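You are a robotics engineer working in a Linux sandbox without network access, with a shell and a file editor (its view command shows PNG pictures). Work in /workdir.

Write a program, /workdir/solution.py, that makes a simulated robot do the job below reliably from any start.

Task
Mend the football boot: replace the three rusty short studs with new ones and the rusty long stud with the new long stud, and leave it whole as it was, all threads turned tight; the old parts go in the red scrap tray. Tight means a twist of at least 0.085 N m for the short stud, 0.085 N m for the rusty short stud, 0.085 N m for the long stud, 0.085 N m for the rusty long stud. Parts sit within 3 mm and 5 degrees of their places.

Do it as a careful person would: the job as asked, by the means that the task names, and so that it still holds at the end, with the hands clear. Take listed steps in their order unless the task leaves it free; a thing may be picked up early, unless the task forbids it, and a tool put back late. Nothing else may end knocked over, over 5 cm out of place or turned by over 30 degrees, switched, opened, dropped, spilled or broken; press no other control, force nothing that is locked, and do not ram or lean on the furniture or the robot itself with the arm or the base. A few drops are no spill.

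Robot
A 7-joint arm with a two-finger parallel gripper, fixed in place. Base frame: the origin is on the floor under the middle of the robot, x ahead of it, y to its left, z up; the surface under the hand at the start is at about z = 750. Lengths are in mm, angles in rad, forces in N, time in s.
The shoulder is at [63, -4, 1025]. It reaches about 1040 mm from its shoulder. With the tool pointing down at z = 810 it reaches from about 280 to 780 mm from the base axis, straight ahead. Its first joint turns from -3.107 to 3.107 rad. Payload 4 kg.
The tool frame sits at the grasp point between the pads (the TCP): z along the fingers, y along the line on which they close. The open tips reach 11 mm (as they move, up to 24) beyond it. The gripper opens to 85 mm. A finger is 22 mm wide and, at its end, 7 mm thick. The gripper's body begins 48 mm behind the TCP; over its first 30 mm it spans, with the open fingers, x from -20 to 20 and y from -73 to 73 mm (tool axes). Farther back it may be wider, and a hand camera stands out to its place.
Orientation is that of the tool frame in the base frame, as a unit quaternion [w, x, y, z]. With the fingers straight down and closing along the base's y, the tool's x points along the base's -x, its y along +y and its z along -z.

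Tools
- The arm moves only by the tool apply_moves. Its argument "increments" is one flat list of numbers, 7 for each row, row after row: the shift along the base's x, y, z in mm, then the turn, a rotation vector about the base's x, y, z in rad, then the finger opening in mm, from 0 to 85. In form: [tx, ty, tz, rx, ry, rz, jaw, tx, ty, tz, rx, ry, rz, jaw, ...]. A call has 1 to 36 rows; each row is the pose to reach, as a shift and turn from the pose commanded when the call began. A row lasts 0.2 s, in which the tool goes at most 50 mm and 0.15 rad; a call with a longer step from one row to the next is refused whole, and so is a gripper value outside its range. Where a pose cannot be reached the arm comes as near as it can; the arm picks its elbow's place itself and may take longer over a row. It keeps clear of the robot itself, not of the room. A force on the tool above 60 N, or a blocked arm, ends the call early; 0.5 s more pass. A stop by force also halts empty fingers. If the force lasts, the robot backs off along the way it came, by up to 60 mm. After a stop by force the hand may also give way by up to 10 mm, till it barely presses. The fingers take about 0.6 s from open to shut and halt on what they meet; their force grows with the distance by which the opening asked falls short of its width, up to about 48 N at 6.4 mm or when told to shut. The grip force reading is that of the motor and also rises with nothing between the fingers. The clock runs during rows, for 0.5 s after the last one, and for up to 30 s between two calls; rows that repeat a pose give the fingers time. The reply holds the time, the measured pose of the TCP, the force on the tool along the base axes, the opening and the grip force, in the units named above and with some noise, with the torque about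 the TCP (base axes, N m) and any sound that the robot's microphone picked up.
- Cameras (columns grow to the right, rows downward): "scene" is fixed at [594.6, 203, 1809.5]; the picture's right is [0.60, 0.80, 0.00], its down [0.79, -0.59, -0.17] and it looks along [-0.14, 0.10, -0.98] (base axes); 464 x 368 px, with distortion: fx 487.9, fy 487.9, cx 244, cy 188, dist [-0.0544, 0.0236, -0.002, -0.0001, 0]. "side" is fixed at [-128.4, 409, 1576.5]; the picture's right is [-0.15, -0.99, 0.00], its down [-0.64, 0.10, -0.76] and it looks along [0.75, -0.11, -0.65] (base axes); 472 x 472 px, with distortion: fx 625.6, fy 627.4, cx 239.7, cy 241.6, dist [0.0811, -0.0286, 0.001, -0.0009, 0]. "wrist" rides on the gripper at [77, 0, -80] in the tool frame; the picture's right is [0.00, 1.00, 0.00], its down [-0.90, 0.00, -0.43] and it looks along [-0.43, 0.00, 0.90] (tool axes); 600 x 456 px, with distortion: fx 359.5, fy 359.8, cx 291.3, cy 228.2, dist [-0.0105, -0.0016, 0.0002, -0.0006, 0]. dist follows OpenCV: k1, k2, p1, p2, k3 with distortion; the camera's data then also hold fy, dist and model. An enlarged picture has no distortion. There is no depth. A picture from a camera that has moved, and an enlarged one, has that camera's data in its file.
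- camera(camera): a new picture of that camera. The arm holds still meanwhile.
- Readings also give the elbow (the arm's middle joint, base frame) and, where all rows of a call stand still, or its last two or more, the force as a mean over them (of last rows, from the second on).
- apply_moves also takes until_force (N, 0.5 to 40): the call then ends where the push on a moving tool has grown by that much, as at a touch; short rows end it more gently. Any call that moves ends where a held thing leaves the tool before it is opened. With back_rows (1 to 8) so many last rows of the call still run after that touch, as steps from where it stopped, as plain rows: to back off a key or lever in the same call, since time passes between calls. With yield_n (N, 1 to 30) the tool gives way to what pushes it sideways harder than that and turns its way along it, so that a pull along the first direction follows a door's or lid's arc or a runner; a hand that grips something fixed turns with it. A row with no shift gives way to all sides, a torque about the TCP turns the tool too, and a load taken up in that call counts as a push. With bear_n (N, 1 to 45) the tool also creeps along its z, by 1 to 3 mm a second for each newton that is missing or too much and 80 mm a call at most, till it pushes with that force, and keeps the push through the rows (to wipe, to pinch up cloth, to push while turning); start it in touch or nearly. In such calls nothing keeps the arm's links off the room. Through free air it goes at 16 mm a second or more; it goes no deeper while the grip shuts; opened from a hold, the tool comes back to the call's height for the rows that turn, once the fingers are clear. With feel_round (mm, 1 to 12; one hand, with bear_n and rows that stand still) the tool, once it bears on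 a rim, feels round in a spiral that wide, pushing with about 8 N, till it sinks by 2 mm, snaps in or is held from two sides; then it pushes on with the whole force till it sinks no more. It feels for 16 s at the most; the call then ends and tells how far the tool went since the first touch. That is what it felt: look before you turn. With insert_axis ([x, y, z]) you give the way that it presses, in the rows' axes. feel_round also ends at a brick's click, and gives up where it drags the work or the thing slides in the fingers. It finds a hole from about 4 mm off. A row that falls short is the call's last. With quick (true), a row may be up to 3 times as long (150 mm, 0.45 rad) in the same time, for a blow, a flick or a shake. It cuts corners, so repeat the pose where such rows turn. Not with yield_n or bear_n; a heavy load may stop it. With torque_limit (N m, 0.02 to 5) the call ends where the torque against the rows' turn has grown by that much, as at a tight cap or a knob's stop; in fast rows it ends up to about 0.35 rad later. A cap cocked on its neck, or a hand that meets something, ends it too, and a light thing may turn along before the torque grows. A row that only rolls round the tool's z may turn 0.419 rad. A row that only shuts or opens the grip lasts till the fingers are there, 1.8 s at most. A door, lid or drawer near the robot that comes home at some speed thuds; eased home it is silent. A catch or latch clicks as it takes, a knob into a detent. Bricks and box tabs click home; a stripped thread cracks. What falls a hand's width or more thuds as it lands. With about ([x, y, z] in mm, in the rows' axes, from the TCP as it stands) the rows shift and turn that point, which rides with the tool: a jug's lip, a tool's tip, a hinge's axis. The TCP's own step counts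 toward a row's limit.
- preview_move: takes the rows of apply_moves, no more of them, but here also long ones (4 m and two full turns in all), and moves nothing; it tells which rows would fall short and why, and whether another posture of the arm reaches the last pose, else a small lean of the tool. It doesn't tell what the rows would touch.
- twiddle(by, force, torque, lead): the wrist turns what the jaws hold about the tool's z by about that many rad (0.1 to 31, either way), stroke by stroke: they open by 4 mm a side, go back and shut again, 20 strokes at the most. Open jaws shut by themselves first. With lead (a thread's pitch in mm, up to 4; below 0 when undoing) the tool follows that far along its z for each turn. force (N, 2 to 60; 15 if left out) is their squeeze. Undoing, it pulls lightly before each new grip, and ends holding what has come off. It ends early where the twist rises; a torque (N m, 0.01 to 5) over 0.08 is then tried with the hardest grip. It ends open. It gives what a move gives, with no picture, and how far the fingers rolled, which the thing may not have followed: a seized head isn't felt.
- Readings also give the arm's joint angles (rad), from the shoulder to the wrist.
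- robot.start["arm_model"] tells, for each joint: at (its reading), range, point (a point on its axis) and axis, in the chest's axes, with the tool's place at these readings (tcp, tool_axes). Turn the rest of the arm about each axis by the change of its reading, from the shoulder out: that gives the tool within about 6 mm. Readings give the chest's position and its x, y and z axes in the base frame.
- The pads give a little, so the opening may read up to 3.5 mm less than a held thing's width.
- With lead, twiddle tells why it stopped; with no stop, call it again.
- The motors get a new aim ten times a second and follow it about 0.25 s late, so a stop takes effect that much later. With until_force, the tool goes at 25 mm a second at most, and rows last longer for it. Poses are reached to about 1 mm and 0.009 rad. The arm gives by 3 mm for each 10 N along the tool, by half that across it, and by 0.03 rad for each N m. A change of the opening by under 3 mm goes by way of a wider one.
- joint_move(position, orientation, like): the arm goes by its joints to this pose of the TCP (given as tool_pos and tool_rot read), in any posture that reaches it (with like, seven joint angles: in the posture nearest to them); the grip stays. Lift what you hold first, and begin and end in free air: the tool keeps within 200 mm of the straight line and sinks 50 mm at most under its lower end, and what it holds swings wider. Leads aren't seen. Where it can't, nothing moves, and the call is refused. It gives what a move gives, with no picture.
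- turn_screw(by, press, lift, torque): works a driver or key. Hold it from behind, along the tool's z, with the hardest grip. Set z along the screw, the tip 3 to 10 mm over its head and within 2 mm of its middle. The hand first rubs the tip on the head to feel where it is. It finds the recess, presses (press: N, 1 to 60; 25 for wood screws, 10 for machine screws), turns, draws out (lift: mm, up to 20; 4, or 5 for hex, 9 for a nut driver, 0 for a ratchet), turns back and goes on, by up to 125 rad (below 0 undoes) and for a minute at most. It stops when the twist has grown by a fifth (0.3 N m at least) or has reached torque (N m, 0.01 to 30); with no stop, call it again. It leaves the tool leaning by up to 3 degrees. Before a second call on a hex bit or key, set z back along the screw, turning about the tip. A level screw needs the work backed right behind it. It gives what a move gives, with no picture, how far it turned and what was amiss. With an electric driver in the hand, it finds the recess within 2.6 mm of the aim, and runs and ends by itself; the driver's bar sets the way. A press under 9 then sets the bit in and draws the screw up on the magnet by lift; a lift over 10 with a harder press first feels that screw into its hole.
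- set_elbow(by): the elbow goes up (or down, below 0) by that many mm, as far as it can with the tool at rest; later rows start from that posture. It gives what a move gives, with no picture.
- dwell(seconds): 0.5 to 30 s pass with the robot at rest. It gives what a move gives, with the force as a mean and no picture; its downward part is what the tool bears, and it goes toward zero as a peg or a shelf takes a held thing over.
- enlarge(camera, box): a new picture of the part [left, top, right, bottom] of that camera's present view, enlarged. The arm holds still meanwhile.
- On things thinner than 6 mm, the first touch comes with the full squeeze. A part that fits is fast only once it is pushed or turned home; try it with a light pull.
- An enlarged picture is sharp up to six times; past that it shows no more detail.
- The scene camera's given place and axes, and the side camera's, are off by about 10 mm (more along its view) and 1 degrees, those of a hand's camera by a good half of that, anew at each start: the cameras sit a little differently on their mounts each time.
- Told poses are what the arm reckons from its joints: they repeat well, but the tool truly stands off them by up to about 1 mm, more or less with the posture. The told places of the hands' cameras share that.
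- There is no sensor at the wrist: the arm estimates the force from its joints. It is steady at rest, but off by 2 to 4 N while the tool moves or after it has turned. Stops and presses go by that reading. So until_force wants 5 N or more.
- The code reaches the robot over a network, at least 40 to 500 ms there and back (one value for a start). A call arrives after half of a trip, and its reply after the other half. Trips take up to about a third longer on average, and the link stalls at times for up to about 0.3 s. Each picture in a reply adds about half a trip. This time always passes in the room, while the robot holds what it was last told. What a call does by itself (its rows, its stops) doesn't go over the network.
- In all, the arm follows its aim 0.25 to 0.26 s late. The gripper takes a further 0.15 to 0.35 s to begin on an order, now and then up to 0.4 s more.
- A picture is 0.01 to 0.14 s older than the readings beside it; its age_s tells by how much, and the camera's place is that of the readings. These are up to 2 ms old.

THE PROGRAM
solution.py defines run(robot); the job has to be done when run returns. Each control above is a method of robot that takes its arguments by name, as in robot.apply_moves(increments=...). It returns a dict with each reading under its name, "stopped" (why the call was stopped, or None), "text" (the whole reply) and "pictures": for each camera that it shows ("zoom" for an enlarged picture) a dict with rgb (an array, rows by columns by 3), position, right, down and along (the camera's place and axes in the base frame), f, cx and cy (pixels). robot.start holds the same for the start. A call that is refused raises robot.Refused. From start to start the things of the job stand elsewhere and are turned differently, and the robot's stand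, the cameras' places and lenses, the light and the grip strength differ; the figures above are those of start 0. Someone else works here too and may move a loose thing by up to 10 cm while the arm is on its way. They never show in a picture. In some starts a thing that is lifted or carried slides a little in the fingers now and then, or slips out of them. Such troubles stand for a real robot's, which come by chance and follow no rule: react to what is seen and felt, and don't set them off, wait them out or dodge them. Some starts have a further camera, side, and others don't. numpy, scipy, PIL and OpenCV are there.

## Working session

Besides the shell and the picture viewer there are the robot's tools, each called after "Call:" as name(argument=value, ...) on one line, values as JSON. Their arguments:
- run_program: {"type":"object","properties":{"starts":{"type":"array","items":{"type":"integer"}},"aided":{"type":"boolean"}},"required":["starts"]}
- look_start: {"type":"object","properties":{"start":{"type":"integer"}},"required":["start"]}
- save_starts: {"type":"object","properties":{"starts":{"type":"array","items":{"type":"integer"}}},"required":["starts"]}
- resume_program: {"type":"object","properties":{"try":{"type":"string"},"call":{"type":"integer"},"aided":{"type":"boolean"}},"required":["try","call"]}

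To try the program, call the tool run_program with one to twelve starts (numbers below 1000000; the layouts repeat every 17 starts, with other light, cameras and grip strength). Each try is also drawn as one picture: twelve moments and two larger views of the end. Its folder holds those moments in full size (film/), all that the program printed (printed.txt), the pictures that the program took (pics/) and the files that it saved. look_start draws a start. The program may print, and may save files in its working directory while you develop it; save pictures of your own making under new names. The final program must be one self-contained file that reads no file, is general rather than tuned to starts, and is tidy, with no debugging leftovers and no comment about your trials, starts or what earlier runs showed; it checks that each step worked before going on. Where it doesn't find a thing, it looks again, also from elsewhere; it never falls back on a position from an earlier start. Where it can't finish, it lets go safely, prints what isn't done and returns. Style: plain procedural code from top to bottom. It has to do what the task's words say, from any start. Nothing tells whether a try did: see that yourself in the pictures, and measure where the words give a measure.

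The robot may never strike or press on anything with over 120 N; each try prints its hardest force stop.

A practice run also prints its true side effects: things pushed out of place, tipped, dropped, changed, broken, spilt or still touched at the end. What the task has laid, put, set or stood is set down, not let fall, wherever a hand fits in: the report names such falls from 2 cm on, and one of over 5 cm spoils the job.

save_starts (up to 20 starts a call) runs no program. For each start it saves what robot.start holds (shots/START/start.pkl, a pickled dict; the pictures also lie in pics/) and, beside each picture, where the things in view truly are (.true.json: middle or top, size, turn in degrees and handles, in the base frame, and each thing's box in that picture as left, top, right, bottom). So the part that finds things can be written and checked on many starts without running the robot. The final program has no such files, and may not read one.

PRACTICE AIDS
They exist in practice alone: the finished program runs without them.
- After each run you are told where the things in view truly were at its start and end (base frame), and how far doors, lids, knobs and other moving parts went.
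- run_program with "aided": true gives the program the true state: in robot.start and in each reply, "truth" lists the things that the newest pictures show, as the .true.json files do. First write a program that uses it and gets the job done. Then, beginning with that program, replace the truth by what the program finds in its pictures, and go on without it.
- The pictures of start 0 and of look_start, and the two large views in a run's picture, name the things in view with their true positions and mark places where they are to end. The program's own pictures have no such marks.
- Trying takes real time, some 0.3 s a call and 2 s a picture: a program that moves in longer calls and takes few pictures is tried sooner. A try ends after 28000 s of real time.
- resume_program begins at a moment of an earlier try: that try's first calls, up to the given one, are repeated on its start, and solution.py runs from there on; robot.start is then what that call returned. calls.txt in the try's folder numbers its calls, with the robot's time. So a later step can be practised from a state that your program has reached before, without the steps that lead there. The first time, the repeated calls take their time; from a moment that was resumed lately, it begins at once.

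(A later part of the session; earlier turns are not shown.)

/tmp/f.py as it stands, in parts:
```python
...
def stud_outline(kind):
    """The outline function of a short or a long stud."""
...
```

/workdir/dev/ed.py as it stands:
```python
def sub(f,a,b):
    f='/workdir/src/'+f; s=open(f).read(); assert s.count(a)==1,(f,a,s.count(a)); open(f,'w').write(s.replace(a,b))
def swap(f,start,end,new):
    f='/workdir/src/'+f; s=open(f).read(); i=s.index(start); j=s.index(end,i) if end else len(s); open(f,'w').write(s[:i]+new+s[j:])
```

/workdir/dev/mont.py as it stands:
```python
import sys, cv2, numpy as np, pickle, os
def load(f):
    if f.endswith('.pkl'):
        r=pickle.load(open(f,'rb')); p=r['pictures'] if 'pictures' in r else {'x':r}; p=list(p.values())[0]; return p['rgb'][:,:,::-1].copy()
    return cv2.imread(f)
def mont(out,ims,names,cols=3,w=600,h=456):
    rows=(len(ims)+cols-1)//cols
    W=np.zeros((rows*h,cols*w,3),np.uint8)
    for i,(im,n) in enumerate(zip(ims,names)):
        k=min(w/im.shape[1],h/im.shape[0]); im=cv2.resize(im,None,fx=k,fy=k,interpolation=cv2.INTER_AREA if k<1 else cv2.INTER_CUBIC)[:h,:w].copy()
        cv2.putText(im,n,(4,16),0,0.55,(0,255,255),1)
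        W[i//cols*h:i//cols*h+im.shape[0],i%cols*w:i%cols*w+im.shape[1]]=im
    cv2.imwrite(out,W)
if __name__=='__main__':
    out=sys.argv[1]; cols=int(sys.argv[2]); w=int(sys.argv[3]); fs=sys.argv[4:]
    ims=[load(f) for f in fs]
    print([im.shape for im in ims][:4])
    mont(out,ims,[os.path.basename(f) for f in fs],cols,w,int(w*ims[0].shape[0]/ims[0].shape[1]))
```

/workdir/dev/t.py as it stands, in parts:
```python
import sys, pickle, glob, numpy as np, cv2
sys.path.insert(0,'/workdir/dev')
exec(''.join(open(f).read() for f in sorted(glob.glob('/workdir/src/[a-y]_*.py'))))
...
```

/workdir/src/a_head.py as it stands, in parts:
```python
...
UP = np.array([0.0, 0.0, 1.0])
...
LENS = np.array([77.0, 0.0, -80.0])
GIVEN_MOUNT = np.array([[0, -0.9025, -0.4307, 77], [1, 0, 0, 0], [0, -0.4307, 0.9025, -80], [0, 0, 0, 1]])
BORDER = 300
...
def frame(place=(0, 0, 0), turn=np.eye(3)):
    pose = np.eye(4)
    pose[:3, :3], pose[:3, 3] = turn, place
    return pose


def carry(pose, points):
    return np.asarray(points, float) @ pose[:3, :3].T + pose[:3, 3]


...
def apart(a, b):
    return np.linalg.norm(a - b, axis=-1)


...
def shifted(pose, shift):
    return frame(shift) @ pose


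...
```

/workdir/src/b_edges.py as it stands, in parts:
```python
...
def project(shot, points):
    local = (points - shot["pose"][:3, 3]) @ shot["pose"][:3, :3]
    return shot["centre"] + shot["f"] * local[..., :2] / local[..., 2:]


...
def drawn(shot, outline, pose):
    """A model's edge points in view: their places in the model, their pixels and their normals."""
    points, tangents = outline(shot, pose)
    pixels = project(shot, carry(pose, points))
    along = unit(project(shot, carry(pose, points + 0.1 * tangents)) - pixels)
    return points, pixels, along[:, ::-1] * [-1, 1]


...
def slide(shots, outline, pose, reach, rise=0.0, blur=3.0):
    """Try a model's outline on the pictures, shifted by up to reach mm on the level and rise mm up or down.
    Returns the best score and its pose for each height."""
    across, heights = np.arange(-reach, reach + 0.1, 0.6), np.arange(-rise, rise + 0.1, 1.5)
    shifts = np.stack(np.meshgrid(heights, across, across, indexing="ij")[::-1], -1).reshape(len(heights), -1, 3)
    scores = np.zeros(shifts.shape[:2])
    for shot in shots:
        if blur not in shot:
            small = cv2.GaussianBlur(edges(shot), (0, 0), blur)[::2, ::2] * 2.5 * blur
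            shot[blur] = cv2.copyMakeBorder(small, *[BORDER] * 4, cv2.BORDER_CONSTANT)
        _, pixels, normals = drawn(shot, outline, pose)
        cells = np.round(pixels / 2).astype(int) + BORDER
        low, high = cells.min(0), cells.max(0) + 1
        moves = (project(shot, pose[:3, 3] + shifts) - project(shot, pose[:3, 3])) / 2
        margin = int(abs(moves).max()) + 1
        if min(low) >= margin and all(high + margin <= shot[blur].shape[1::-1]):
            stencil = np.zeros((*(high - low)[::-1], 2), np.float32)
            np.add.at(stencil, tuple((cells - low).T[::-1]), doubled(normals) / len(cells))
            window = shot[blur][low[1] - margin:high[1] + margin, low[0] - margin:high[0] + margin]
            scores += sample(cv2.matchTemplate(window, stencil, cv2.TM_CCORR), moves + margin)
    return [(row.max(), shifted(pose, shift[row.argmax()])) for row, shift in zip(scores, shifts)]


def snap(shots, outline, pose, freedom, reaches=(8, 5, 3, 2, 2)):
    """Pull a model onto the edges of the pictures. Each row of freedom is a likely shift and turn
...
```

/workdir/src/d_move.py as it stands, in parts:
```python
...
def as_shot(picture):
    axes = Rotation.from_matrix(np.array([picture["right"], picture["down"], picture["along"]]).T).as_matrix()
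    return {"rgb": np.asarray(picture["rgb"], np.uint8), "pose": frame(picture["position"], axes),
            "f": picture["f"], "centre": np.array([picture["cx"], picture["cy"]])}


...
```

Call:
run_program(starts=[28,31,26,29,17,19,21,22,25,27,30,32], aided=true)

```text
start 28: the program crashed; ended at 15 s after 11 calls; force stops 0; side effects: none; picture: runs/017_start28/film.png
truly, at the start (base frame, mm): short stud middle [596.0, 134.0, 759.0], turned -110.0 degrees; short stud middle [658.0, 221.0, 775.0], turned -90.0 degrees; short stud middle [649.0, -36.0, 918.0], turned 0.0 degrees; short stud middle [688.0, 183.0, 775.0], turned -90.0 degrees; long stud middle [718.0, 221.0, 778.0], turned -90.0 degrees; long stud middle [699.0, 94.0, 922.0], turned 0.0 degrees; rusty short stud middle [655.0, -88.0, 918.0], turned 0.0 degrees; rusty short stud middle [701.0, -88.0, 918.0], turned 0.0 degrees; rusty short stud middle [707.0, -36.0, 918.0], turned 0.0 degrees; rusty long stud middle [656.0, 94.0, 922.0], turned 0.0 degrees; scrap tray top [682.0, -205.0, 754.0], turned -90.0 degrees
truly, at the end (base frame, mm): short stud middle [596.0, 134.0, 759.0], turned -110.0 degrees; short stud middle [658.0, 221.0, 775.0], turned -90.0 degrees; short stud middle [649.0, -36.0, 918.0], turned 0.0 degrees; short stud middle [688.0, 183.0, 775.0], turned -90.0 degrees; long stud middle [718.0, 221.0, 778.0], turned -90.0 degrees; long stud middle [699.0, 94.0, 922.0], turned 0.0 degrees; rusty short stud middle [655.0, -88.0, 918.0], turned 0.0 degrees; rusty short stud middle [701.0, -88.0, 918.0], turned 0.0 degrees; rusty short stud middle [707.0, -36.0, 918.0], turned 0.0 degrees; rusty long stud middle [656.0, 94.0, 922.0], turned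 0.0 degrees; scrap tray top [682.0, -205.0, 754.0], turned -90.0 degrees; conditioner bottle pump middle [790.0, -119.0, 897.0], slid to -0.0 (shut 0.0, open 11.0); lid middle [790.0, 54.0, 838.0], turned 90.0 degrees; water mister trigger middle [685.0, 283.0, 915.0], turned to -0.0 degrees (shut 0.0, open 22.0); lid middle [789.0, 9.0, 811.0], turned 90.0 degrees; lid middle [787.0, -31.0, 811.0], turned 90.0 degrees
truly, parts that move: conditioner bottle pump slides from 0 (shut) to 11 (open) mm: -0 at the start, -0 to -0 on the way, -0 at the end; water mister trigger turns from 0 (shut) to 22 (open) degrees: -0 at the start, -0 to -0 on the way, -0 at the end
solution.py:120: RuntimeWarning: invalid value encountered in divide
  return shot["centre"] + shot["f"] * local[..., :2] / local[..., 2:]
Traceback (most recent call last):
  File "solution.py", line 1110, in run
    if not persist(job, get_ready):
           ~~~~~~~^^^^^^^^^^^^^^^^
  File "solution.py", line 1090, in persist
    step(job, *arguments)
    ~~~~^^^^^^^^^^^^^^^^^
  File "solution.py", line 1071, in get_ready
    if not calibrate(job):
           ~~~~~~~~~^^^^^
  File "solution.py", line 392, in calibrate
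    tries = [slide(shots[-1:], pad_outline, frame(LENS + depth * UP), 35, blur=4.0)[0] for depth in range(-27, 28, 3)]
             ~~~~~^^^^^^^^^^^^^^^^^^^^^^^^^^^^^^^^^^^^^^^^^^^^^^^^^^^^^^^^^^^^^^^^^
  File "solution.py", line 204, in slide
    margin = int(abs(moves).max()) + 1
             ~~~^^^^^^^^^^^^^^^^^^
ValueError: cannot convert float NaN to integer

start 31: the program crashed; ended at 15 s after 11 calls; force stops 0; side effects: none; picture: runs/017_start31/film.png
truly, at the start (base frame, mm): short stud middle [543.0, 53.0, 761.0], turned 156.0 degrees; short stud middle [661.0, 216.0, 775.0], turned -80.0 degrees; short stud middle [649.0, -36.0, 918.0], turned 0.0 degrees; short stud middle [697.0, 184.0, 775.0], turned -80.0 degrees; long stud middle [720.0, 226.0, 778.0], turned -80.0 degrees; long stud middle [699.0, 94.0, 922.0], turned 0.0 degrees; rusty short stud middle [655.0, -88.0, 918.0], turned 0.0 degrees; rusty short stud middle [701.0, -88.0, 918.0], turned 0.0 degrees; rusty short stud middle [707.0, -36.0, 918.0], turned 0.0 degrees; rusty long stud middle [656.0, 94.0, 922.0], turned 0.0 degrees; scrap tray top [675.0, -165.0, 754.0], turned 68.0 degrees
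truly, at the end (base frame, mm): short stud middle [543.0, 53.0, 761.0], turned 156.0 degrees; short stud middle [661.0, 216.0, 775.0], turned -80.0 degrees; short stud middle [649.0, -36.0, 918.0], turned 0.0 degrees; short stud middle [697.0, 184.0, 775.0], turned -80.0 degrees; long stud middle [720.0, 226.0, 778.0], turned -80.0 degrees; long stud middle [699.0, 94.0, 922.0], turned 0.0 degrees; rusty short stud middle [655.0, -88.0, 918.0], turned 0.0 degrees; rusty short stud middle [701.0, -88.0, 918.0], turned 0.0 degrees; rusty short stud middle [707.0, -36.0, 918.0], turned 0.0 degrees; rusty long stud middle [656.0, 94.0, 922.0], turned 0.0 degrees; scrap tray top [675.0, -165.0, 754.0], turned 68.0 degrees; conditioner bottle pump middle [790.0, -119.0, 897.0], slid to -0.0 (shut 0.0, open 11.0); lid middle [790.0, 54.0, 838.0], turned 90.0 degrees; water mister trigger middle [685.0, 283.0, 915.0], turned to -0.0 degrees (shut 0.0, open 22.0); lid middle [789.0, 9.0, 811.0], turned 90.0 degrees; lid middle [787.0, -31.0, 811.0], turned 90.0 degrees
truly, parts that move: conditioner bottle pump slides from 0 (shut) to 11 (open) mm: -0 at the start, -0 to -0 on the way, -0 at the end; water mister trigger turns from 0 (shut) to 22 (open) degrees: -0 at the start, -0 to -0 on the way, -0 at the end
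solution.py:120: RuntimeWarning: invalid value encountered in divide
  return shot["centre"] + shot["f"] * local[..., :2] / local[..., 2:]
Traceback (most recent call last):
  File "solution.py", line 1110, in run
    if not persist(job, get_ready):
           ~~~~~~~^^^^^^^^^^^^^^^^
  File "solution.py", line 1090, in persist
    step(job, *arguments)
    ~~~~^^^^^^^^^^^^^^^^^
  File "solution.py", line 1071, in get_ready
    if not calibrate(job):
           ~~~~~~~~~^^^^^
  File "solution.py", line 392, in calibrate
    tries = [slide(shots[-1:], pad_outline, frame(LENS + depth * UP), 35, blur=4.0)[0] for depth in range(-27, 28, 3)]
             ~~~~~^^^^^^^^^^^^^^^^^^^^^^^^^^^^^^^^^^^^^^^^^^^^^^^^^^^^^^^^^^^^^^^^^
  File "solution.py", line 204, in slide
    margin = int(abs(moves).max()) + 1
             ~~~^^^^^^^^^^^^^^^^^^
ValueError: cannot convert float NaN to integer

start 26: the program crashed; ended at 14 s after 11 calls; force stops 0; side effects: none; picture: runs/017_start26/film.png
truly, at the start (base frame, mm): short stud middle [549.0, 118.0, 761.0], turned -103.0 degrees; short stud middle [617.0, 124.0, 775.0], turned -90.0 degrees; short stud middle [599.0, -136.0, 918.0], turned 0.0 degrees; short stud middle [647.0, 86.0, 775.0], turned -90.0 degrees; long stud middle [677.0, 124.0, 778.0], turned -90.0 degrees; long stud middle [650.0, -6.0, 922.0], turned 0.0 degrees; rusty short stud middle [605.0, -188.0, 918.0], turned 0.0 degrees; rusty short stud middle [651.0, -188.0, 918.0], turned 0.0 degrees; rusty short stud middle [657.0, -136.0, 918.0], turned 0.0 degrees; rusty long stud middle [607.0, -6.0, 922.0], turned 0.0 degrees; scrap tray top [509.0, -202.0, 754.0], turned -33.0 degrees; water mister trigger middle [635.0, 183.0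, 915.0], turned to -0.0 degrees (shut 0.0, open 22.0); white water mister middle [635.0, 209.0, 854.0], turned 90.0 degrees; amber soap bottle pump middle [738.0, 130.0, 907.0], slid to -0.0 (shut 0.0, open 11.0); stud rack middle [632.0, 105.0, 760.0], turned -90.0 degrees; lid middle [773.0, 71.0, 901.0], turned 15.0 degrees
truly, at the end (base frame, mm): short stud middle [549.0, 118.0, 761.0], turned -103.0 degrees; short stud middle [617.0, 124.0, 775.0], turned -90.0 degrees; short stud middle [599.0, -136.0, 918.0], turned 0.0 degrees; short stud middle [647.0, 86.0, 775.0], turned -90.0 degrees; long stud middle [677.0, 124.0, 778.0], turned -90.0 degrees; long stud middle [650.0, -6.0, 922.0], turned 0.0 degrees; rusty short stud middle [605.0, -188.0, 918.0], turned 0.0 degrees; rusty short stud middle [651.0, -188.0, 918.0], turned 0.0 degrees; rusty short stud middle [657.0, -136.0, 918.0], turned 0.0 degrees; rusty long stud middle [607.0, -6.0, 922.0], turned 0.0 degrees; scrap tray top [509.0, -202.0, 754.0], turned -33.0 degrees; conditioner bottle pump middle [740.0, -219.0, 897.0], slid to -0.0 (shut 0.0, open 11.0); red scrap tray middle [509.0, -202.0, 764.0], turned -33.0 degrees; lid middle [741.0, -46.0, 838.0], turned 90.0 degrees; lid middle [737.0, -131.0, 811.0], turned 90.0 degrees; lid middle [739.0, -91.0, 811.0], turned 90.0 degrees
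truly, parts that move: water mister trigger turns from 0 (shut) to 22 (open) degrees: -0 at the start, -0 to -0 on the way, -0 at the end; amber soap bottle pump slides from 0 (shut) to 11 (open) mm: -0 at the start, -0 to -0 on the way, -0 at the end; conditioner bottle pump slides from 0 (shut) to 11 (open) mm: -0 at the start, -0 to -0 on the way, -0 at the end
solution.py:120: RuntimeWarning: invalid value encountered in divide
  return shot["centre"] + shot["f"] * local[..., :2] / local[..., 2:]
Traceback (most recent call last):
  File "solution.py", line 1110, in run
    if not persist(job, get_ready):
           ~~~~~~~^^^^^^^^^^^^^^^^
  File "solution.py", line 1090, in persist
    step(job, *arguments)
    ~~~~^^^^^^^^^^^^^^^^^
  File "solution.py", line 1071, in get_ready
    if not calibrate(job):
           ~~~~~~~~~^^^^^
  File "solution.py", line 392, in calibrate
    tries = [slide(shots[-1:], pad_outline, frame(LENS + depth * UP), 35, blur=4.0)[0] for depth in range(-27, 28, 3)]
             ~~~~~^^^^^^^^^^^^^^^^^^^^^^^^^^^^^^^^^^^^^^^^^^^^^^^^^^^^^^^^^^^^^^^^^
  File "solution.py", line 204, in slide
    margin = int(abs(moves).max()) + 1
             ~~~^^^^^^^^^^^^^^^^^^
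ValueError: cannot convert float NaN to integer

start 29: the program crashed; ended at 15 s after 11 calls; force stops 0; side effects: none; picture: runs/017_start29/film.png
truly, at the start (base frame, mm): short stud middle [618.0, -54.0, 761.0], turned 86.0 degrees; short stud middle [667.0, 124.0, 775.0], turned -90.0 degrees; short stud middle [649.0, -136.0, 918.0], turned 0.0 degrees; short stud middle [697.0, 86.0, 775.0], turned -90.0 degrees; long stud middle [727.0, 124.0, 778.0], turned -90.0 degrees; long stud middle [700.0, -6.0, 922.0], turned 0.0 degrees; rusty short stud middle [655.0, -188.0, 918.0], turned 0.0 degrees; rusty short stud middle [701.0, -188.0, 918.0], turned 0.0 degrees; rusty short stud middle [707.0, -136.0, 918.0], turned 0.0 degrees; rusty long stud middle [657.0, -6.0, 922.0], turned 0.0 degrees; scrap tray top [563.0, -169.0, 754.0], turned 59.0 degrees
truly, at the end (base frame, mm): short stud middle [618.0, -54.0, 761.0], turned 86.0 degrees; short stud middle [667.0, 124.0, 775.0], turned -90.0 degrees; short stud middle [649.0, -136.0, 918.0], turned 0.0 degrees; short stud middle [697.0, 86.0, 775.0], turned -90.0 degrees; long stud middle [727.0, 124.0, 778.0], turned -90.0 degrees; long stud middle [700.0, -6.0, 922.0], turned 0.0 degrees; rusty short stud middle [655.0, -188.0, 918.0], turned 0.0 degrees; rusty short stud middle [701.0, -188.0, 918.0], turned 0.0 degrees; rusty short stud middle [707.0, -136.0, 918.0], turned 0.0 degrees; rusty long stud middle [657.0, -6.0, 922.0], turned 0.0 degrees; scrap tray top [563.0, -169.0, 754.0], turned 59.0 degrees; red scrap tray middle [563.0, -169.0, 764.0], turned 59.0 degrees; water mister trigger middle [685.0, 183.0, 915.0], turned to -0.0 degrees (shut 0.0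, open 22.0); conditioner bottle pump middle [790.0, -219.0, 897.0], slid to -0.0 (shut 0.0, open 11.0); lid middle [791.0, -46.0, 838.0], turned 90.0 degrees; lid middle [789.0, -91.0, 811.0], turned 90.0 degrees
truly, parts that move: water mister trigger turns from 0 (shut) to 22 (open) degrees: -0 at the start, -0 to -0 on the way, -0 at the end; conditioner bottle pump slides from 0 (shut) to 11 (open) mm: -0 at the start, -0 to -0 on the way, -0 at the end
solution.py:120: RuntimeWarning: invalid value encountered in divide
  return shot["centre"] + shot["f"] * local[..., :2] / local[..., 2:]
Traceback (most recent call last):
  File "solution.py", line 1110, in run
    if not persist(job, get_ready):
           ~~~~~~~^^^^^^^^^^^^^^^^
  File "solution.py", line 1090, in persist
    step(job, *arguments)
    ~~~~^^^^^^^^^^^^^^^^^
  File "solution.py", line 1071, in get_ready
    if not calibrate(job):
           ~~~~~~~~~^^^^^
  File "solution.py", line 392, in calibrate
    tries = [slide(shots[-1:], pad_outline, frame(LENS + depth * UP), 35, blur=4.0)[0] for depth in range(-27, 28, 3)]
             ~~~~~^^^^^^^^^^^^^^^^^^^^^^^^^^^^^^^^^^^^^^^^^^^^^^^^^^^^^^^^^^^^^^^^^
  File "solution.py", line 204, in slide
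    margin = int(abs(moves).max()) + 1
             ~~~^^^^^^^^^^^^^^^^^^
ValueError: cannot convert float NaN to integer

start 17: the program crashed; ended at 14 s after 11 calls; force stops 0; side effects: none; picture: runs/017_start17/film.png
truly, at the start (base frame, mm): short stud middle [501.0, 268.0, 761.0], turned -145.0 degrees; short stud middle [422.0, 508.0, 775.0], turned -45.0 degrees; short stud middle [590.0, 327.0, 918.0], turned 45.0 degrees; short stud middle [470.0, 502.0, 775.0], turned -45.0 degrees; long stud middle [464.0, 550.0, 778.0], turned -45.0 degrees; long stud middle [534.0, 455.0, 922.0], turned 45.0 degrees; rusty short stud middle [631.0, 295.0, 918.0], turned 45.0 degrees; rusty short stud middle [664.0, 327.0, 918.0], turned 45.0 degrees; rusty short stud middle [631.0, 368.0, 918.0], turned 45.0 degrees; rusty long stud middle [504.0, 425.0, 922.0], turned 45.0 degrees; scrap tray top [694.0, 262.0, 754.0], turned 143.0 degrees; water mister trigger middle [390.0, 578.0, 915.0], turned to -0.0 degrees (shut 0.0, open 22.0)
truly, at the end (base frame, mm): short stud middle [501.0, 268.0, 761.0], turned -145.0 degrees; short stud middle [422.0, 508.0, 775.0], turned -45.0 degrees; short stud middle [590.0, 327.0, 918.0], turned 45.0 degrees; short stud middle [470.0, 502.0, 775.0], turned -45.0 degrees; long stud middle [464.0, 550.0, 778.0], turned -45.0 degrees; long stud middle [534.0, 455.0, 922.0], turned 45.0 degrees; rusty short stud middle [631.0, 295.0, 918.0], turned 45.0 degrees; rusty short stud middle [664.0, 327.0, 918.0], turned 45.0 degrees; rusty short stud middle [631.0, 368.0, 918.0], turned 45.0 degrees; rusty long stud middle [504.0, 425.0, 922.0], turned 45.0 degrees; scrap tray top [694.0, 262.0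, 754.0], turned 143.0 degrees; conditioner bottle pump middle [749.0, 368.0, 897.0], slid to -0.0 (shut 0.0, open 11.0); lid middle [627.0, 491.0, 838.0], turned 135.0 degrees; water mister trigger middle [390.0, 578.0, 915.0], turned to -0.0 degrees (shut 0.0, open 22.0); lid middle [567.0, 597.0, 901.0], turned 60.0 degrees; lid middle [658.0, 458.0, 811.0], turned 135.0 degrees
truly, parts that move: water mister trigger turns from 0 (shut) to 22 (open) degrees: -0 at the start, -0 to -0 on the way, -0 at the end; conditioner bottle pump slides from 0 (shut) to 11 (open) mm: -0 at the start, -0 to -0 on the way, -0 at the end
solution.py:120: RuntimeWarning: invalid value encountered in divide
  return shot["centre"] + shot["f"] * local[..., :2] / local[..., 2:]
Traceback (most recent call last):
  File "solution.py", line 1110, in run
    if not persist(job, get_ready):
           ~~~~~~~^^^^^^^^^^^^^^^^
  File "solution.py", line 1090, in persist
    step(job, *arguments)
    ~~~~^^^^^^^^^^^^^^^^^
  File "solution.py", line 1071, in get_ready
    if not calibrate(job):
           ~~~~~~~~~^^^^^
  File "solution.py", line 392, in calibrate
    tries = [slide(shots[-1:], pad_outline, frame(LENS + depth * UP), 35, blur=4.0)[0] for depth in range(-27, 28, 3)]
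             ~~~~~^^^^^^^^^^^^^^^^^^^^^^^^^^^^^^^^^^^^^^^^^^^^^^^^^^^^^^^^^^^^^^^^^
  File "solution.py", line 204, in slide
    margin = int(abs(moves).max()) + 1
             ~~~^^^^^^^^^^^^^^^^^^
ValueError: cannot convert float NaN to integer

start 19: the program crashed; ended at 16 s after 11 calls; force stops 0; side effects: none; picture: runs/017_start19/film.png
truly, at the start (base frame, mm): short stud middle [513.0, 152.0, 761.0], turned 89.0 degrees; short stud middle [559.0, 233.0, 775.0], turned -90.0 degrees; short stud middle [549.0, -36.0, 918.0], turned 0.0 degrees; short stud middle [589.0, 195.0, 775.0], turned -90.0 degrees; long stud middle [619.0, 233.0, 778.0], turned -90.0 degrees; long stud middle [599.0, 94.0, 922.0], turned 0.0 degrees; rusty short stud middle [555.0, -88.0, 918.0], turned 0.0 degrees; rusty short stud middle [601.0, -88.0, 918.0], turned 0.0 degrees; rusty short stud middle [607.0, -36.0, 918.0], turned 0.0 degrees; rusty long stud middle [556.0, 94.0, 922.0], turned 0.0 degrees; scrap tray top [582.0, -205.0, 754.0], turned -90.0 degrees; conditioner bottle pump middle [690.0, -119.0, 897.0], slid to -0.0 (shut 0.0, open 11.0); white foam cleaner bottle pump middle [720.0, -246.0, 947.0], slid to -0.0 (shut 0.0, open 11.0); lid middle [746.0, -153.0, 921.0], turned 78.0 degrees; conditioner bottle middle [688.0, -118.0, 813.0], turned 110.0 degrees; white foam cleaner bottle middle [719.0, -245.0, 864.0], turned 100.0 degrees
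truly, at the end (base frame, mm): short stud middle [513.0, 152.0, 761.0], turned 89.0 degrees; short stud middle [559.0, 233.0, 775.0], turned -90.0 degrees; short stud middle [549.0, -36.0, 918.0], turned 0.0 degrees; short stud middle [589.0, 195.0, 775.0], turned -90.0 degrees; long stud middle [619.0, 233.0, 778.0], turned -90.0 degrees; long stud middle [599.0, 94.0, 922.0], turned 0.0 degrees; rusty short stud middle [555.0, -88.0, 918.0], turned 0.0 degrees; rusty short stud middle [601.0, -88.0, 918.0], turned 0.0 degrees; rusty short stud middle [607.0, -36.0, 918.0], turned 0.0 degrees; rusty long stud middle [556.0, 94.0, 922.0], turned 0.0 degrees; scrap tray top [582.0, -205.0, 754.0], turned -90.0 degrees; conditioner bottle pump middle [690.0, -119.0, 897.0], slid to -0.0 (shut 0.0, open 11.0); water mister trigger middle [585.0, 283.0, 915.0], turned to -0.0 degrees (shut 0.0, open 22.0); lid middle [690.0, 54.0, 838.0], turned 90.0 degrees; lid middle [723.0, 171.0, 901.0], turned 15.0 degrees; lid middle [689.0, 9.0, 811.0], turned 90.0 degrees
truly, parts that move: conditioner bottle pump slides from 0 (shut) to 11 (open) mm: -0 at the start, -0 to -0 on the way, -0 at the end; white foam cleaner bottle pump slides from 0 (shut) to 11 (open) mm: -0 at the start, -0 to -0 on the way, -0 at the end; water mister trigger turns from 0 (shut) to 22 (open) degrees: -0 at the start, -0 to -0 on the way, -0 at the end
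solution.py:120: RuntimeWarning: invalid value encountered in divide
  return shot["centre"] + shot["f"] * local[..., :2] / local[..., 2:]
Traceback (most recent call last):
  File "solution.py", line 1110, in run
    if not persist(job, get_ready):
           ~~~~~~~^^^^^^^^^^^^^^^^
  File "solution.py", line 1090, in persist
    step(job, *arguments)
    ~~~~^^^^^^^^^^^^^^^^^
  File "solution.py", line 1071, in get_ready
    if not calibrate(job):
           ~~~~~~~~~^^^^^
  File "solution.py", line 392, in calibrate
    tries = [slide(shots[-1:], pad_outline, frame(LENS + depth * UP), 35, blur=4.0)[0] for depth in range(-27, 28, 3)]
             ~~~~~^^^^^^^^^^^^^^^^^^^^^^^^^^^^^^^^^^^^^^^^^^^^^^^^^^^^^^^^^^^^^^^^^
  File "solution.py", line 204, in slide
    margin = int(abs(moves).max()) + 1
             ~~~^^^^^^^^^^^^^^^^^^
ValueError: cannot convert float NaN to integer

start 21: the program crashed; ended at 16 s after 11 calls; force stops 0; side effects: none; picture: runs/017_start21/film.png
truly, at the start (base frame, mm): short stud middle [592.0, 219.0, 761.0], turned 24.0 degrees; short stud middle [665.0, 164.0, 775.0], turned -94.0 degrees; short stud middle [649.0, -86.0, 918.0], turned 0.0 degrees; short stud middle [692.0, 124.0, 775.0], turned -94.0 degrees; long stud middle [724.0, 159.0, 778.0], turned -94.0 degrees; long stud middle [699.0, 44.0, 922.0], turned 0.0 degrees; rusty short stud middle [655.0, -138.0, 918.0], turned 0.0 degrees; rusty short stud middle [701.0, -138.0, 918.0], turned 0.0 degrees; rusty short stud middle [707.0, -86.0, 918.0], turned 0.0 degrees; rusty long stud middle [656.0, 44.0, 922.0], turned 0.0 degrees; scrap tray top [580.0, -180.0, 754.0], turned 70.0 degrees; water mister trigger middle [685.0, 233.0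, 915.0], turned to -0.0 degrees (shut 0.0, open 22.0)
truly, at the end (base frame, mm): short stud middle [592.0, 219.0, 761.0], turned 24.0 degrees; short stud middle [665.0, 164.0, 775.0], turned -94.0 degrees; short stud middle [649.0, -86.0, 918.0], turned 0.0 degrees; short stud middle [692.0, 124.0, 775.0], turned -94.0 degrees; long stud middle [724.0, 159.0, 778.0], turned -94.0 degrees; long stud middle [699.0, 44.0, 922.0], turned 0.0 degrees; rusty short stud middle [655.0, -138.0, 918.0], turned 0.0 degrees; rusty short stud middle [701.0, -138.0, 918.0], turned 0.0 degrees; rusty short stud middle [707.0, -86.0, 918.0], turned 0.0 degrees; rusty long stud middle [656.0, 44.0, 922.0], turned 0.0 degrees; scrap tray top [580.0, -180.0, 754.0], turned 70.0 degrees; conditioner bottle pump middle [790.0, -169.0, 897.0], slid to -0.0 (shut 0.0, open 11.0); water mister trigger middle [685.0, 233.0, 915.0], turned to -0.0 degrees (shut 0.0, open 22.0); lid middle [790.0, 4.0, 838.0], turned 90.0 degrees; red scrap tray middle [580.0, -180.0, 764.0], turned 70.0 degrees; lid middle [789.0, -41.0, 811.0], turned 90.0 degrees
truly, parts that move: water mister trigger turns from 0 (shut) to 22 (open) degrees: -0 at the start, -0 to -0 on the way, -0 at the end; conditioner bottle pump slides from 0 (shut) to 11 (open) mm: -0 at the start, -0 to -0 on the way, -0 at the end
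solution.py:120: RuntimeWarning: invalid value encountered in divide
  return shot["centre"] + shot["f"] * local[..., :2] / local[..., 2:]
Traceback (most recent call last):
  File "solution.py", line 1110, in run
    if not persist(job, get_ready):
           ~~~~~~~^^^^^^^^^^^^^^^^
  File "solution.py", line 1090, in persist
    step(job, *arguments)
    ~~~~^^^^^^^^^^^^^^^^^
  File "solution.py", line 1071, in get_ready
    if not calibrate(job):
           ~~~~~~~~~^^^^^
  File "solution.py", line 392, in calibrate
    tries = [slide(shots[-1:], pad_outline, frame(LENS + depth * UP), 35, blur=4.0)[0] for depth in range(-27, 28, 3)]
             ~~~~~^^^^^^^^^^^^^^^^^^^^^^^^^^^^^^^^^^^^^^^^^^^^^^^^^^^^^^^^^^^^^^^^^
  File "solution.py", line 204, in slide
    margin = int(abs(moves).max()) + 1
             ~~~^^^^^^^^^^^^^^^^^^
ValueError: cannot convert float NaN to integer

start 22: the program crashed; ended at 16 s after 11 calls; force stops 0; side effects: none; picture: runs/017_start22/film.png
truly, at the start (base frame, mm): short stud middle [560.0, -185.0, 761.0], turned 59.0 degrees; short stud middle [609.0, 119.0, 775.0], turned -84.0 degrees; short stud middle [599.0, -136.0, 918.0], turned 0.0 degrees; short stud middle [642.0, 84.0, 775.0], turned -84.0 degrees; long stud middle [668.0, 125.0, 778.0], turned -84.0 degrees; long stud middle [650.0, -6.0, 922.0], turned 0.0 degrees; rusty short stud middle [605.0, -188.0, 918.0], turned 0.0 degrees; rusty short stud middle [651.0, -188.0, 918.0], turned 0.0 degrees; rusty short stud middle [657.0, -136.0, 918.0], turned 0.0 degrees; rusty long stud middle [607.0, -6.0, 922.0], turned 0.0 degrees; scrap tray top [632.0, -305.0, 754.0], turned -90.0 degrees; water mister trigger middle [635.0, 183.0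, 915.0], turned to -0.0 degrees (shut 0.0, open 22.0)
truly, at the end (base frame, mm): short stud middle [560.0, -185.0, 761.0], turned 59.0 degrees; short stud middle [609.0, 119.0, 775.0], turned -84.0 degrees; short stud middle [599.0, -136.0, 918.0], turned 0.0 degrees; short stud middle [642.0, 84.0, 775.0], turned -84.0 degrees; long stud middle [668.0, 125.0, 778.0], turned -84.0 degrees; long stud middle [650.0, -6.0, 922.0], turned 0.0 degrees; rusty short stud middle [605.0, -188.0, 918.0], turned 0.0 degrees; rusty short stud middle [651.0, -188.0, 918.0], turned 0.0 degrees; rusty short stud middle [657.0, -136.0, 918.0], turned 0.0 degrees; rusty long stud middle [607.0, -6.0, 922.0], turned 0.0 degrees; scrap tray top [632.0, -305.0, 754.0], turned -90.0 degrees; water mister trigger middle [635.0, 183.0, 915.0], turned to -0.0 degrees (shut 0.0, open 22.0); lid middle [741.0, -46.0, 838.0], turned 90.0 degrees; conditioner bottle pump middle [740.0, -219.0, 897.0], slid to -0.0 (shut 0.0, open 11.0); lid middle [773.0, 71.0, 901.0], turned 15.0 degrees; amber soap bottle pump middle [738.0, 130.0, 907.0], slid to -0.0 (shut 0.0, open 11.0)
truly, parts that move: water mister trigger turns from 0 (shut) to 22 (open) degrees: -0 at the start, -0 to -0 on the way, -0 at the end; conditioner bottle pump slides from 0 (shut) to 11 (open) mm: -0 at the start, -0 to -0 on the way, -0 at the end; amber soap bottle pump slides from 0 (shut) to 11 (open) mm: -0 at the start, -0 to -0 on the way, -0 at the end
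solution.py:120: RuntimeWarning: invalid value encountered in divide
  return shot["centre"] + shot["f"] * local[..., :2] / local[..., 2:]
Traceback (most recent call last):
  File "solution.py", line 1110, in run
    if not persist(job, get_ready):
           ~~~~~~~^^^^^^^^^^^^^^^^
  File "solution.py", line 1090, in persist
    step(job, *arguments)
    ~~~~^^^^^^^^^^^^^^^^^
  File "solution.py", line 1071, in get_ready
    if not calibrate(job):
           ~~~~~~~~~^^^^^
  File "solution.py", line 392, in calibrate
    tries = [slide(shots[-1:], pad_outline, frame(LENS + depth * UP), 35, blur=4.0)[0] for depth in range(-27, 28, 3)]
             ~~~~~^^^^^^^^^^^^^^^^^^^^^^^^^^^^^^^^^^^^^^^^^^^^^^^^^^^^^^^^^^^^^^^^^
  File "solution.py", line 204, in slide
    margin = int(abs(moves).max()) + 1
             ~~~^^^^^^^^^^^^^^^^^^
ValueError: cannot convert float NaN to integer

start 25: the program crashed; ended at 18 s after 11 calls; force stops 0; side effects: none; picture: runs/017_start25/film.png
truly, at the start (base frame, mm): short stud middle [480.0, -210.0, 761.0], turned -65.0 degrees; short stud middle [561.0, 60.0, 775.0], turned -93.0 degrees; short stud middle [549.0, -186.0, 918.0], turned 0.0 degrees; short stud middle [589.0, 21.0, 775.0], turned -93.0 degrees; long stud middle [621.0, 57.0, 778.0], turned -93.0 degrees; long stud middle [600.0, -56.0, 922.0], turned 0.0 degrees; rusty short stud middle [555.0, -238.0, 918.0], turned 0.0 degrees; rusty short stud middle [601.0, -238.0, 918.0], turned 0.0 degrees; rusty short stud middle [607.0, -186.0, 918.0], turned 0.0 degrees; rusty long stud middle [557.0, -56.0, 922.0], turned 0.0 degrees; scrap tray top [589.0, -323.0, 754.0], turned -179.0 degrees; water mister trigger middle [585.0, 133.0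, 915.0], turned to -0.0 degrees (shut 0.0, open 22.0)
truly, at the end (base frame, mm): short stud middle [480.0, -210.0, 761.0], turned -65.0 degrees; short stud middle [561.0, 60.0, 775.0], turned -93.0 degrees; short stud middle [549.0, -186.0, 918.0], turned 0.0 degrees; short stud middle [589.0, 21.0, 775.0], turned -93.0 degrees; long stud middle [621.0, 57.0, 778.0], turned -93.0 degrees; long stud middle [600.0, -56.0, 922.0], turned 0.0 degrees; rusty short stud middle [555.0, -238.0, 918.0], turned 0.0 degrees; rusty short stud middle [601.0, -238.0, 918.0], turned 0.0 degrees; rusty short stud middle [607.0, -186.0, 918.0], turned 0.0 degrees; rusty long stud middle [557.0, -56.0, 922.0], turned 0.0 degrees; scrap tray top [589.0, -323.0, 754.0], turned -179.0 degrees; conditioner bottle pump middle [690.0, -269.0, 897.0], slid to -0.0 (shut 0.0, open 11.0); lid middle [691.0, -96.0, 838.0], turned 90.0 degrees; water mister trigger middle [585.0, 133.0, 915.0], turned to -0.0 degrees (shut 0.0, open 22.0); lid middle [723.0, 21.0, 901.0], turned 15.0 degrees; lid middle [689.0, -141.0, 811.0], turned 90.0 degrees
truly, parts that move: water mister trigger turns from 0 (shut) to 22 (open) degrees: -0 at the start, -0 to -0 on the way, -0 at the end; conditioner bottle pump slides from 0 (shut) to 11 (open) mm: -0 at the start, -0 to -0 on the way, -0 at the end
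solution.py:120: RuntimeWarning: invalid value encountered in divide
  return shot["centre"] + shot["f"] * local[..., :2] / local[..., 2:]
Traceback (most recent call last):
  File "solution.py", line 1110, in run
    if not persist(job, get_ready):
           ~~~~~~~^^^^^^^^^^^^^^^^
  File "solution.py", line 1090, in persist
    step(job, *arguments)
    ~~~~^^^^^^^^^^^^^^^^^
  File "solution.py", line 1071, in get_ready
    if not calibrate(job):
           ~~~~~~~~~^^^^^
  File "solution.py", line 392, in calibrate
    tries = [slide(shots[-1:], pad_outline, frame(LENS + depth * UP), 35, blur=4.0)[0] for depth in range(-27, 28, 3)]
             ~~~~~^^^^^^^^^^^^^^^^^^^^^^^^^^^^^^^^^^^^^^^^^^^^^^^^^^^^^^^^^^^^^^^^^
  File "solution.py", line 204, in slide
    margin = int(abs(moves).max()) + 1
             ~~~^^^^^^^^^^^^^^^^^^
ValueError: cannot convert float NaN to integer

start 27: the program crashed; ended at 18 s after 11 calls; force stops 0; side effects: none; picture: runs/017_start27/film.png
truly, at the start (base frame, mm): short stud middle [502.0, 103.0, 761.0], turned -80.0 degrees; short stud middle [570.0, 107.0, 775.0], turned -93.0 degrees; short stud middle [549.0, -136.0, 918.0], turned 0.0 degrees; short stud middle [598.0, 67.0, 775.0], turned -93.0 degrees; long stud middle [630.0, 104.0, 778.0], turned -93.0 degrees; long stud middle [600.0, -6.0, 922.0], turned 0.0 degrees; rusty short stud middle [555.0, -188.0, 918.0], turned 0.0 degrees; rusty short stud middle [601.0, -188.0, 918.0], turned 0.0 degrees; rusty short stud middle [607.0, -136.0, 918.0], turned 0.0 degrees; rusty long stud middle [557.0, -6.0, 922.0], turned 0.0 degrees; scrap tray top [465.0, -194.0, 754.0], turned 66.0 degrees; conditioner bottle pump middle [690.0, -219.0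, 897.0], slid to -0.0 (shut 0.0, open 11.0); red scrap tray middle [465.0, -194.0, 764.0], turned 66.0 degrees; lid middle [746.0, -253.0, 921.0], turned 78.0 degrees; white foam cleaner bottle pump middle [720.0, -346.0, 947.0], slid to -0.0 (shut 0.0, open 11.0); lid middle [687.0, -131.0, 811.0], turned 90.0 degrees
truly, at the end (base frame, mm): short stud middle [502.0, 103.0, 761.0], turned -80.0 degrees; short stud middle [570.0, 107.0, 775.0], turned -93.0 degrees; short stud middle [549.0, -136.0, 918.0], turned 0.0 degrees; short stud middle [598.0, 67.0, 775.0], turned -93.0 degrees; long stud middle [630.0, 104.0, 778.0], turned -93.0 degrees; long stud middle [600.0, -6.0, 922.0], turned 0.0 degrees; rusty short stud middle [555.0, -188.0, 918.0], turned 0.0 degrees; rusty short stud middle [601.0, -188.0, 918.0], turned 0.0 degrees; rusty short stud middle [607.0, -136.0, 918.0], turned 0.0 degrees; rusty long stud middle [557.0, -6.0, 922.0], turned 0.0 degrees; scrap tray top [465.0, -194.0, 754.0], turned 66.0 degrees; water mister trigger middle [585.0, 183.0, 915.0], turned to -0.0 degrees (shut 0.0, open 22.0); conditioner bottle pump middle [690.0, -219.0, 897.0], slid to -0.0 (shut 0.0, open 11.0); lid middle [691.0, -46.0, 838.0], turned 90.0 degrees; red scrap tray middle [465.0, -194.0, 764.0], turned 66.0 degrees; lid middle [723.0, 71.0, 901.0], turned 15.0 degrees
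truly, parts that move: conditioner bottle pump slides from 0 (shut) to 11 (open) mm: -0 at the start, -0 to -0 on the way, -0 at the end; white foam cleaner bottle pump slides from 0 (shut) to 11 (open) mm: -0 at the start, -0 to -0 on the way, -0 at the end; water mister trigger turns from 0 (shut) to 22 (open) degrees: -0 at the start, -0 to -0 on the way, -0 at the end
solution.py:120: RuntimeWarning: invalid value encountered in divide
  return shot["centre"] + shot["f"] * local[..., :2] / local[..., 2:]
Traceback (most recent call last):
  File "solution.py", line 1110, in run
    if not persist(job, get_ready):
           ~~~~~~~^^^^^^^^^^^^^^^^
  File "solution.py", line 1090, in persist
    step(job, *arguments)
    ~~~~^^^^^^^^^^^^^^^^^
  File "solution.py", line 1071, in get_ready
    if not calibrate(job):
           ~~~~~~~~~^^^^^
  File "solution.py", line 392, in calibrate
    tries = [slide(shots[-1:], pad_outline, frame(LENS + depth * UP), 35, blur=4.0)[0] for depth in range(-27, 28, 3)]
             ~~~~~^^^^^^^^^^^^^^^^^^^^^^^^^^^^^^^^^^^^^^^^^^^^^^^^^^^^^^^^^^^^^^^^^
  File "solution.py", line 204, in slide
    margin = int(abs(moves).max()) + 1
             ~~~^^^^^^^^^^^^^^^^^^
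ValueError: cannot convert float NaN to integer

start 30: the program crashed; ended at 17 s after 11 calls; force stops 0; side effects: none; picture: runs/017_start30/film.png
truly, at the start (base frame, mm): short stud middle [506.0, -296.0, 761.0], turned -50.0 degrees; short stud middle [618.0, 23.0, 775.0], turned -96.0 degrees; short stud middle [599.0, -236.0, 918.0], turned 0.0 degrees; short stud middle [644.0, -18.0, 775.0], turned -96.0 degrees; long stud middle [677.0, 17.0, 778.0], turned -96.0 degrees; long stud middle [650.0, -106.0, 922.0], turned 0.0 degrees; rusty short stud middle [605.0, -288.0, 918.0], turned 0.0 degrees; rusty short stud middle [651.0, -288.0, 918.0], turned 0.0 degrees; rusty short stud middle [657.0, -236.0, 918.0], turned 0.0 degrees; rusty long stud middle [607.0, -106.0, 922.0], turned 0.0 degrees; scrap tray top [632.0, -405.0, 754.0], turned -90.0 degrees
truly, at the end (base frame, mm): short stud middle [506.0, -296.0, 761.0], turned -50.0 degrees; short stud middle [618.0, 23.0, 775.0], turned -96.0 degrees; short stud middle [599.0, -236.0, 918.0], turned 0.0 degrees; short stud middle [644.0, -18.0, 775.0], turned -96.0 degrees; long stud middle [677.0, 17.0, 778.0], turned -96.0 degrees; long stud middle [650.0, -106.0, 922.0], turned 0.0 degrees; rusty short stud middle [605.0, -288.0, 918.0], turned 0.0 degrees; rusty short stud middle [651.0, -288.0, 918.0], turned 0.0 degrees; rusty short stud middle [657.0, -236.0, 918.0], turned 0.0 degrees; rusty long stud middle [607.0, -106.0, 922.0], turned 0.0 degrees; scrap tray top [632.0, -405.0, 754.0], turned -90.0 degrees; conditioner bottle pump middle [740.0, -319.0, 897.0], slid to -0.0 (shut 0.0, open 11.0); lid middle [741.0, -146.0, 838.0], turned 90.0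 degrees; lid middle [737.0, -231.0, 811.0], turned 90.0 degrees; lid middle [739.0, -191.0, 811.0], turned 90.0 degrees; water mister trigger middle [635.0, 83.0, 915.0], turned to -0.0 degrees (shut 0.0, open 22.0)
truly, parts that move: conditioner bottle pump slides from 0 (shut) to 11 (open) mm: -0 at the start, -0 to -0 on the way, -0 at the end; water mister trigger turns from 0 (shut) to 22 (open) degrees: -0 at the start, -0 to -0 on the way, -0 at the end
solution.py:120: RuntimeWarning: invalid value encountered in divide
  return shot["centre"] + shot["f"] * local[..., :2] / local[..., 2:]
Traceback (most recent call last):
  File "solution.py", line 1110, in run
    if not persist(job, get_ready):
           ~~~~~~~^^^^^^^^^^^^^^^^
  File "solution.py", line 1090, in persist
    step(job, *arguments)
    ~~~~^^^^^^^^^^^^^^^^^
  File "solution.py", line 1071, in get_ready
    if not calibrate(job):
           ~~~~~~~~~^^^^^
  File "solution.py", line 392, in calibrate
    tries = [slide(shots[-1:], pad_outline, frame(LENS + depth * UP), 35, blur=4.0)[0] for depth in range(-27, 28, 3)]
             ~~~~~^^^^^^^^^^^^^^^^^^^^^^^^^^^^^^^^^^^^^^^^^^^^^^^^^^^^^^^^^^^^^^^^^
  File "solution.py", line 204, in slide
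    margin = int(abs(moves).max()) + 1
             ~~~^^^^^^^^^^^^^^^^^^
ValueError: cannot convert float NaN to integer

start 32: the program crashed; ended at 16 s after 11 calls; force stops 0; side effects: none; picture: runs/017_start32/film.png
truly, at the start (base frame, mm): short stud middle [446.0, -27.0, 761.0], turned -17.0 degrees; short stud middle [567.0, 174.0, 775.0], turned -90.0 degrees; short stud middle [549.0, -86.0, 918.0], turned 0.0 degrees; short stud middle [597.0, 136.0, 775.0], turned -90.0 degrees; long stud middle [627.0, 174.0, 778.0], turned -90.0 degrees; long stud middle [599.0, 44.0, 922.0], turned 0.0 degrees; rusty short stud middle [555.0, -138.0, 918.0], turned 0.0 degrees; rusty short stud middle [601.0, -138.0, 918.0], turned 0.0 degrees; rusty short stud middle [607.0, -86.0, 918.0], turned 0.0 degrees; rusty long stud middle [556.0, 44.0, 922.0], turned 0.0 degrees; scrap tray top [582.0, -255.0, 754.0], turned -90.0 degrees; water mister trigger middle [585.0, 233.0, 915.0], turned to -0.0 degrees (shut 0.0, open 22.0); conditioner bottle pump middle [690.0, -169.0, 897.0], slid to -0.0 (shut 0.0, open 11.0); lid middle [690.0, 4.0, 838.0], turned 90.0 degrees; amber soap bottle pump middle [688.0, 180.0, 907.0], slid to -0.0 (shut 0.0, open 11.0)
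truly, at the end (base frame, mm): short stud middle [446.0, -27.0, 761.0], turned -17.0 degrees; short stud middle [567.0, 174.0, 775.0], turned -90.0 degrees; short stud middle [549.0, -86.0, 918.0], turned 0.0 degrees; short stud middle [597.0, 136.0, 775.0], turned -90.0 degrees; long stud middle [627.0, 174.0, 778.0], turned -90.0 degrees; long stud middle [599.0, 44.0, 922.0], turned 0.0 degrees; rusty short stud middle [555.0, -138.0, 918.0], turned 0.0 degrees; rusty short stud middle [601.0, -138.0, 918.0], turned 0.0 degrees; rusty short stud middle [607.0, -86.0, 918.0], turned 0.0 degrees; rusty long stud middle [556.0, 44.0, 922.0], turned 0.0 degrees; scrap tray top [582.0, -255.0, 754.0], turned -90.0 degrees; conditioner bottle pump middle [690.0, -169.0, 897.0], slid to -0.0 (shut 0.0, open 11.0); water mister trigger middle [585.0, 233.0, 915.0], turned to -0.0 degrees (shut 0.0, open 22.0); lid middle [690.0, 4.0, 838.0], turned 90.0 degrees; lid middle [723.0, 121.0, 901.0], turned 15.0 degrees; lid middle [689.0, -41.0, 811.0], turned 90.0 degrees
truly, parts that move: water mister trigger turns from 0 (shut) to 22 (open) degrees: -0 at the start, -0 to -0 on the way, -0 at the end; conditioner bottle pump slides from 0 (shut) to 11 (open) mm: -0 at the start, -0 to -0 on the way, -0 at the end; amber soap bottle pump slides from 0 (shut) to 11 (open) mm: -0 at the start, -0 to -0 on the way, -0 at the end
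solution.py:120: RuntimeWarning: invalid value encountered in divide
  return shot["centre"] + shot["f"] * local[..., :2] / local[..., 2:]
Traceback (most recent call last):
  File "solution.py", line 1110, in run
    if not persist(job, get_ready):
           ~~~~~~~^^^^^^^^^^^^^^^^
  File "solution.py", line 1090, in persist
    step(job, *arguments)
    ~~~~^^^^^^^^^^^^^^^^^
  File "solution.py", line 1071, in get_ready
    if not calibrate(job):
           ~~~~~~~~~^^^^^
  File "solution.py", line 392, in calibrate
    tries = [slide(shots[-1:], pad_outline, frame(LENS + depth * UP), 35, blur=4.0)[0] for depth in range(-27, 28, 3)]
             ~~~~~^^^^^^^^^^^^^^^^^^^^^^^^^^^^^^^^^^^^^^^^^^^^^^^^^^^^^^^^^^^^^^^^^
  File "solution.py", line 204, in slide
    margin = int(abs(moves).max()) + 1
             ~~~^^^^^^^^^^^^^^^^^^
ValueError: cannot convert float NaN to integer
```

```bash
cd /workdir && cat > /tmp/e.py <<'E'
import sys; sys.path.insert(0,'/workdir/dev')
from ed import *
sub('b_edges.py','''        _, pixels, normals = drawn(shot, outline, pose)
        cells = np.round(pixels / 2).astype(int) + BORDER
''','''        points, pixels, normals = drawn(shot, outline, pose)
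        middle, cells = carry(pose, points.mean(0)), np.round(pixels / 2).astype(int) + BORDER
''')
sub('b_edges.py','(project(shot, pose[:3, 3] + shifts) - project(shot, pose[:3, 3])) / 2','(project(shot, middle + shifts) - project(shot, middle)) / 2')
E
python3 /tmp/e.py; ls runs/017_start28/pics; grep -o "width: [0-9.]*" runs/017_start28/log.txt | tr '\n' ' '
cat > dev/t29.py <<'E'
exec(open('/workdir/dev/t.py').read())
import json,re,time,os
def pic(f):
    p=json.load(open(f+'.json')); p['rgb']=cv2.imread(f+'.png')[:,:,::-1]; return p
for d in sorted(glob.glob('/workdir/runs/017_start*')):
    fs=sorted(f[:-4] for f in glob.glob(d+'/pics/*_zoom.png'))[:3]
    ws=[float(re.search(r'width: ([\d.]+)',l).group(1)) for l in open(d+'/log.txt') if ' dwell ' in l][:3]
    shots=[dict(as_shot(pic(f)),pose=GIVEN_MOUNT,opening=w) for f,w in zip(fs,ws)]
    for s,f in zip(shots,fs):
        pass
    t=time.time()
    tries = [slide(shots[-1:], pad_outline, frame(LENS + depth * UP), 35, blur=4.0)[0] for depth in range(-27, 28, 3)]
    sc, guess = max(tries, key=lambda found: found[0])
    pose, score = snap(shots, pad_outline, guess, np.diag([8, 8, 8, 0.012, 0.012, 0.012]), (16, 12, 8, 8, 5, 3, 2, 2))
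    print(d[-7:],round(float(sc),2),(guess[:3,3]-LENS).round(1),(pose[:3,3]-LENS).round(1),round(score,2),'%.1fs'%(time.time()-t))
errs=[]
for f in sorted(glob.glob('/workdir/runs/016_start*/close*.pkl')):
    c=pickle.load(open(f,'rb')); outline=stud_outline(c['kind'])
    for off in ((0,0,0),(5,-4,0)):
        _, guess = slide(c['shots'], outline, shifted(c['before'],np.array(off,float)), 9)[0]
        pose, score = snap(c['shots'], outline, guess, np.diag([3, 3, 0, 0, 0, 0.1])[[0, 1, 5]])
        errs.append((apart(pose[:3,3],c['after'][:3,3]),score))
        if errs[-1][0]>0.5: print(f,off,errs[-1])
print(len(errs),np.percentile(errs,[0,50,100],axis=0))
E
python3 dev/t29.py
```

```text
000_scene.json
000_scene.png
000_side.json
000_side.png
000_wrist.json
000_wrist.png
001_scene.json
001_scene.png
006_zoom.json
006_zoom.png
009_zoom.json
009_zoom.png
013_zoom.json
013_zoom.png
width: 85.2 width: 58.1 width: 58.1 width: 37.9 width: 37.9 width: 18.0 width: 18.0 start17 0.6 [ 5.2 -3.8  0. ] [ 5.9 -3.7 -0.6] 0.83 0.4s
start19 0.86 [ 0.4 -0.8  3. ] [-0.3 -0.9  1.6] 0.88 0.4s
start21 0.79 [-11.   -3.2  18. ] [-7.6 -3.1 11.5] 0.86 0.4s
start22 0.8 [-6.2 -2.   3. ] [-4.1 -1.9 -2.3] 0.88 0.4s
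start25 0.41 [-13.4   7.6   9. ] [-11.3   5.7   6.2] 0.25 0.5s
start26 0.9 [-2.  -0.8 -3. ] [-0.7  0.4 -5.2] 0.84 0.4s
start27 0.82 [-0.2  1.6  6. ] [-0.2  1.6  5.8] 0.85 0.4s
start28 0.64 [-7.4 -6.2 15. ] [-4.8 -5.4  8. ] 0.88 0.4s
start29 0.89 [-15.8  -1.4  15. ] [-9.6 -0.7  6.2] 0.87 0.4s
start30 0.73 [-9.2  4.6 15. ] [-6.3  5.5 10.7] 0.87 0.4s
start31 0.56 [ 5.2  3.4 -9. ] [ 6.4  4.  -9.1] 0.84 0.4s
start32 0.71 [10.6  2.2 -6. ] [ 7.1  1.9 -2.8] 0.86 0.4s
142 [[6.69725975e-04 4.82088116e-01]
 [8.34789128e-03 7.00832243e-01]
 [7.97083581e-02 7.89901499e-01]]
```

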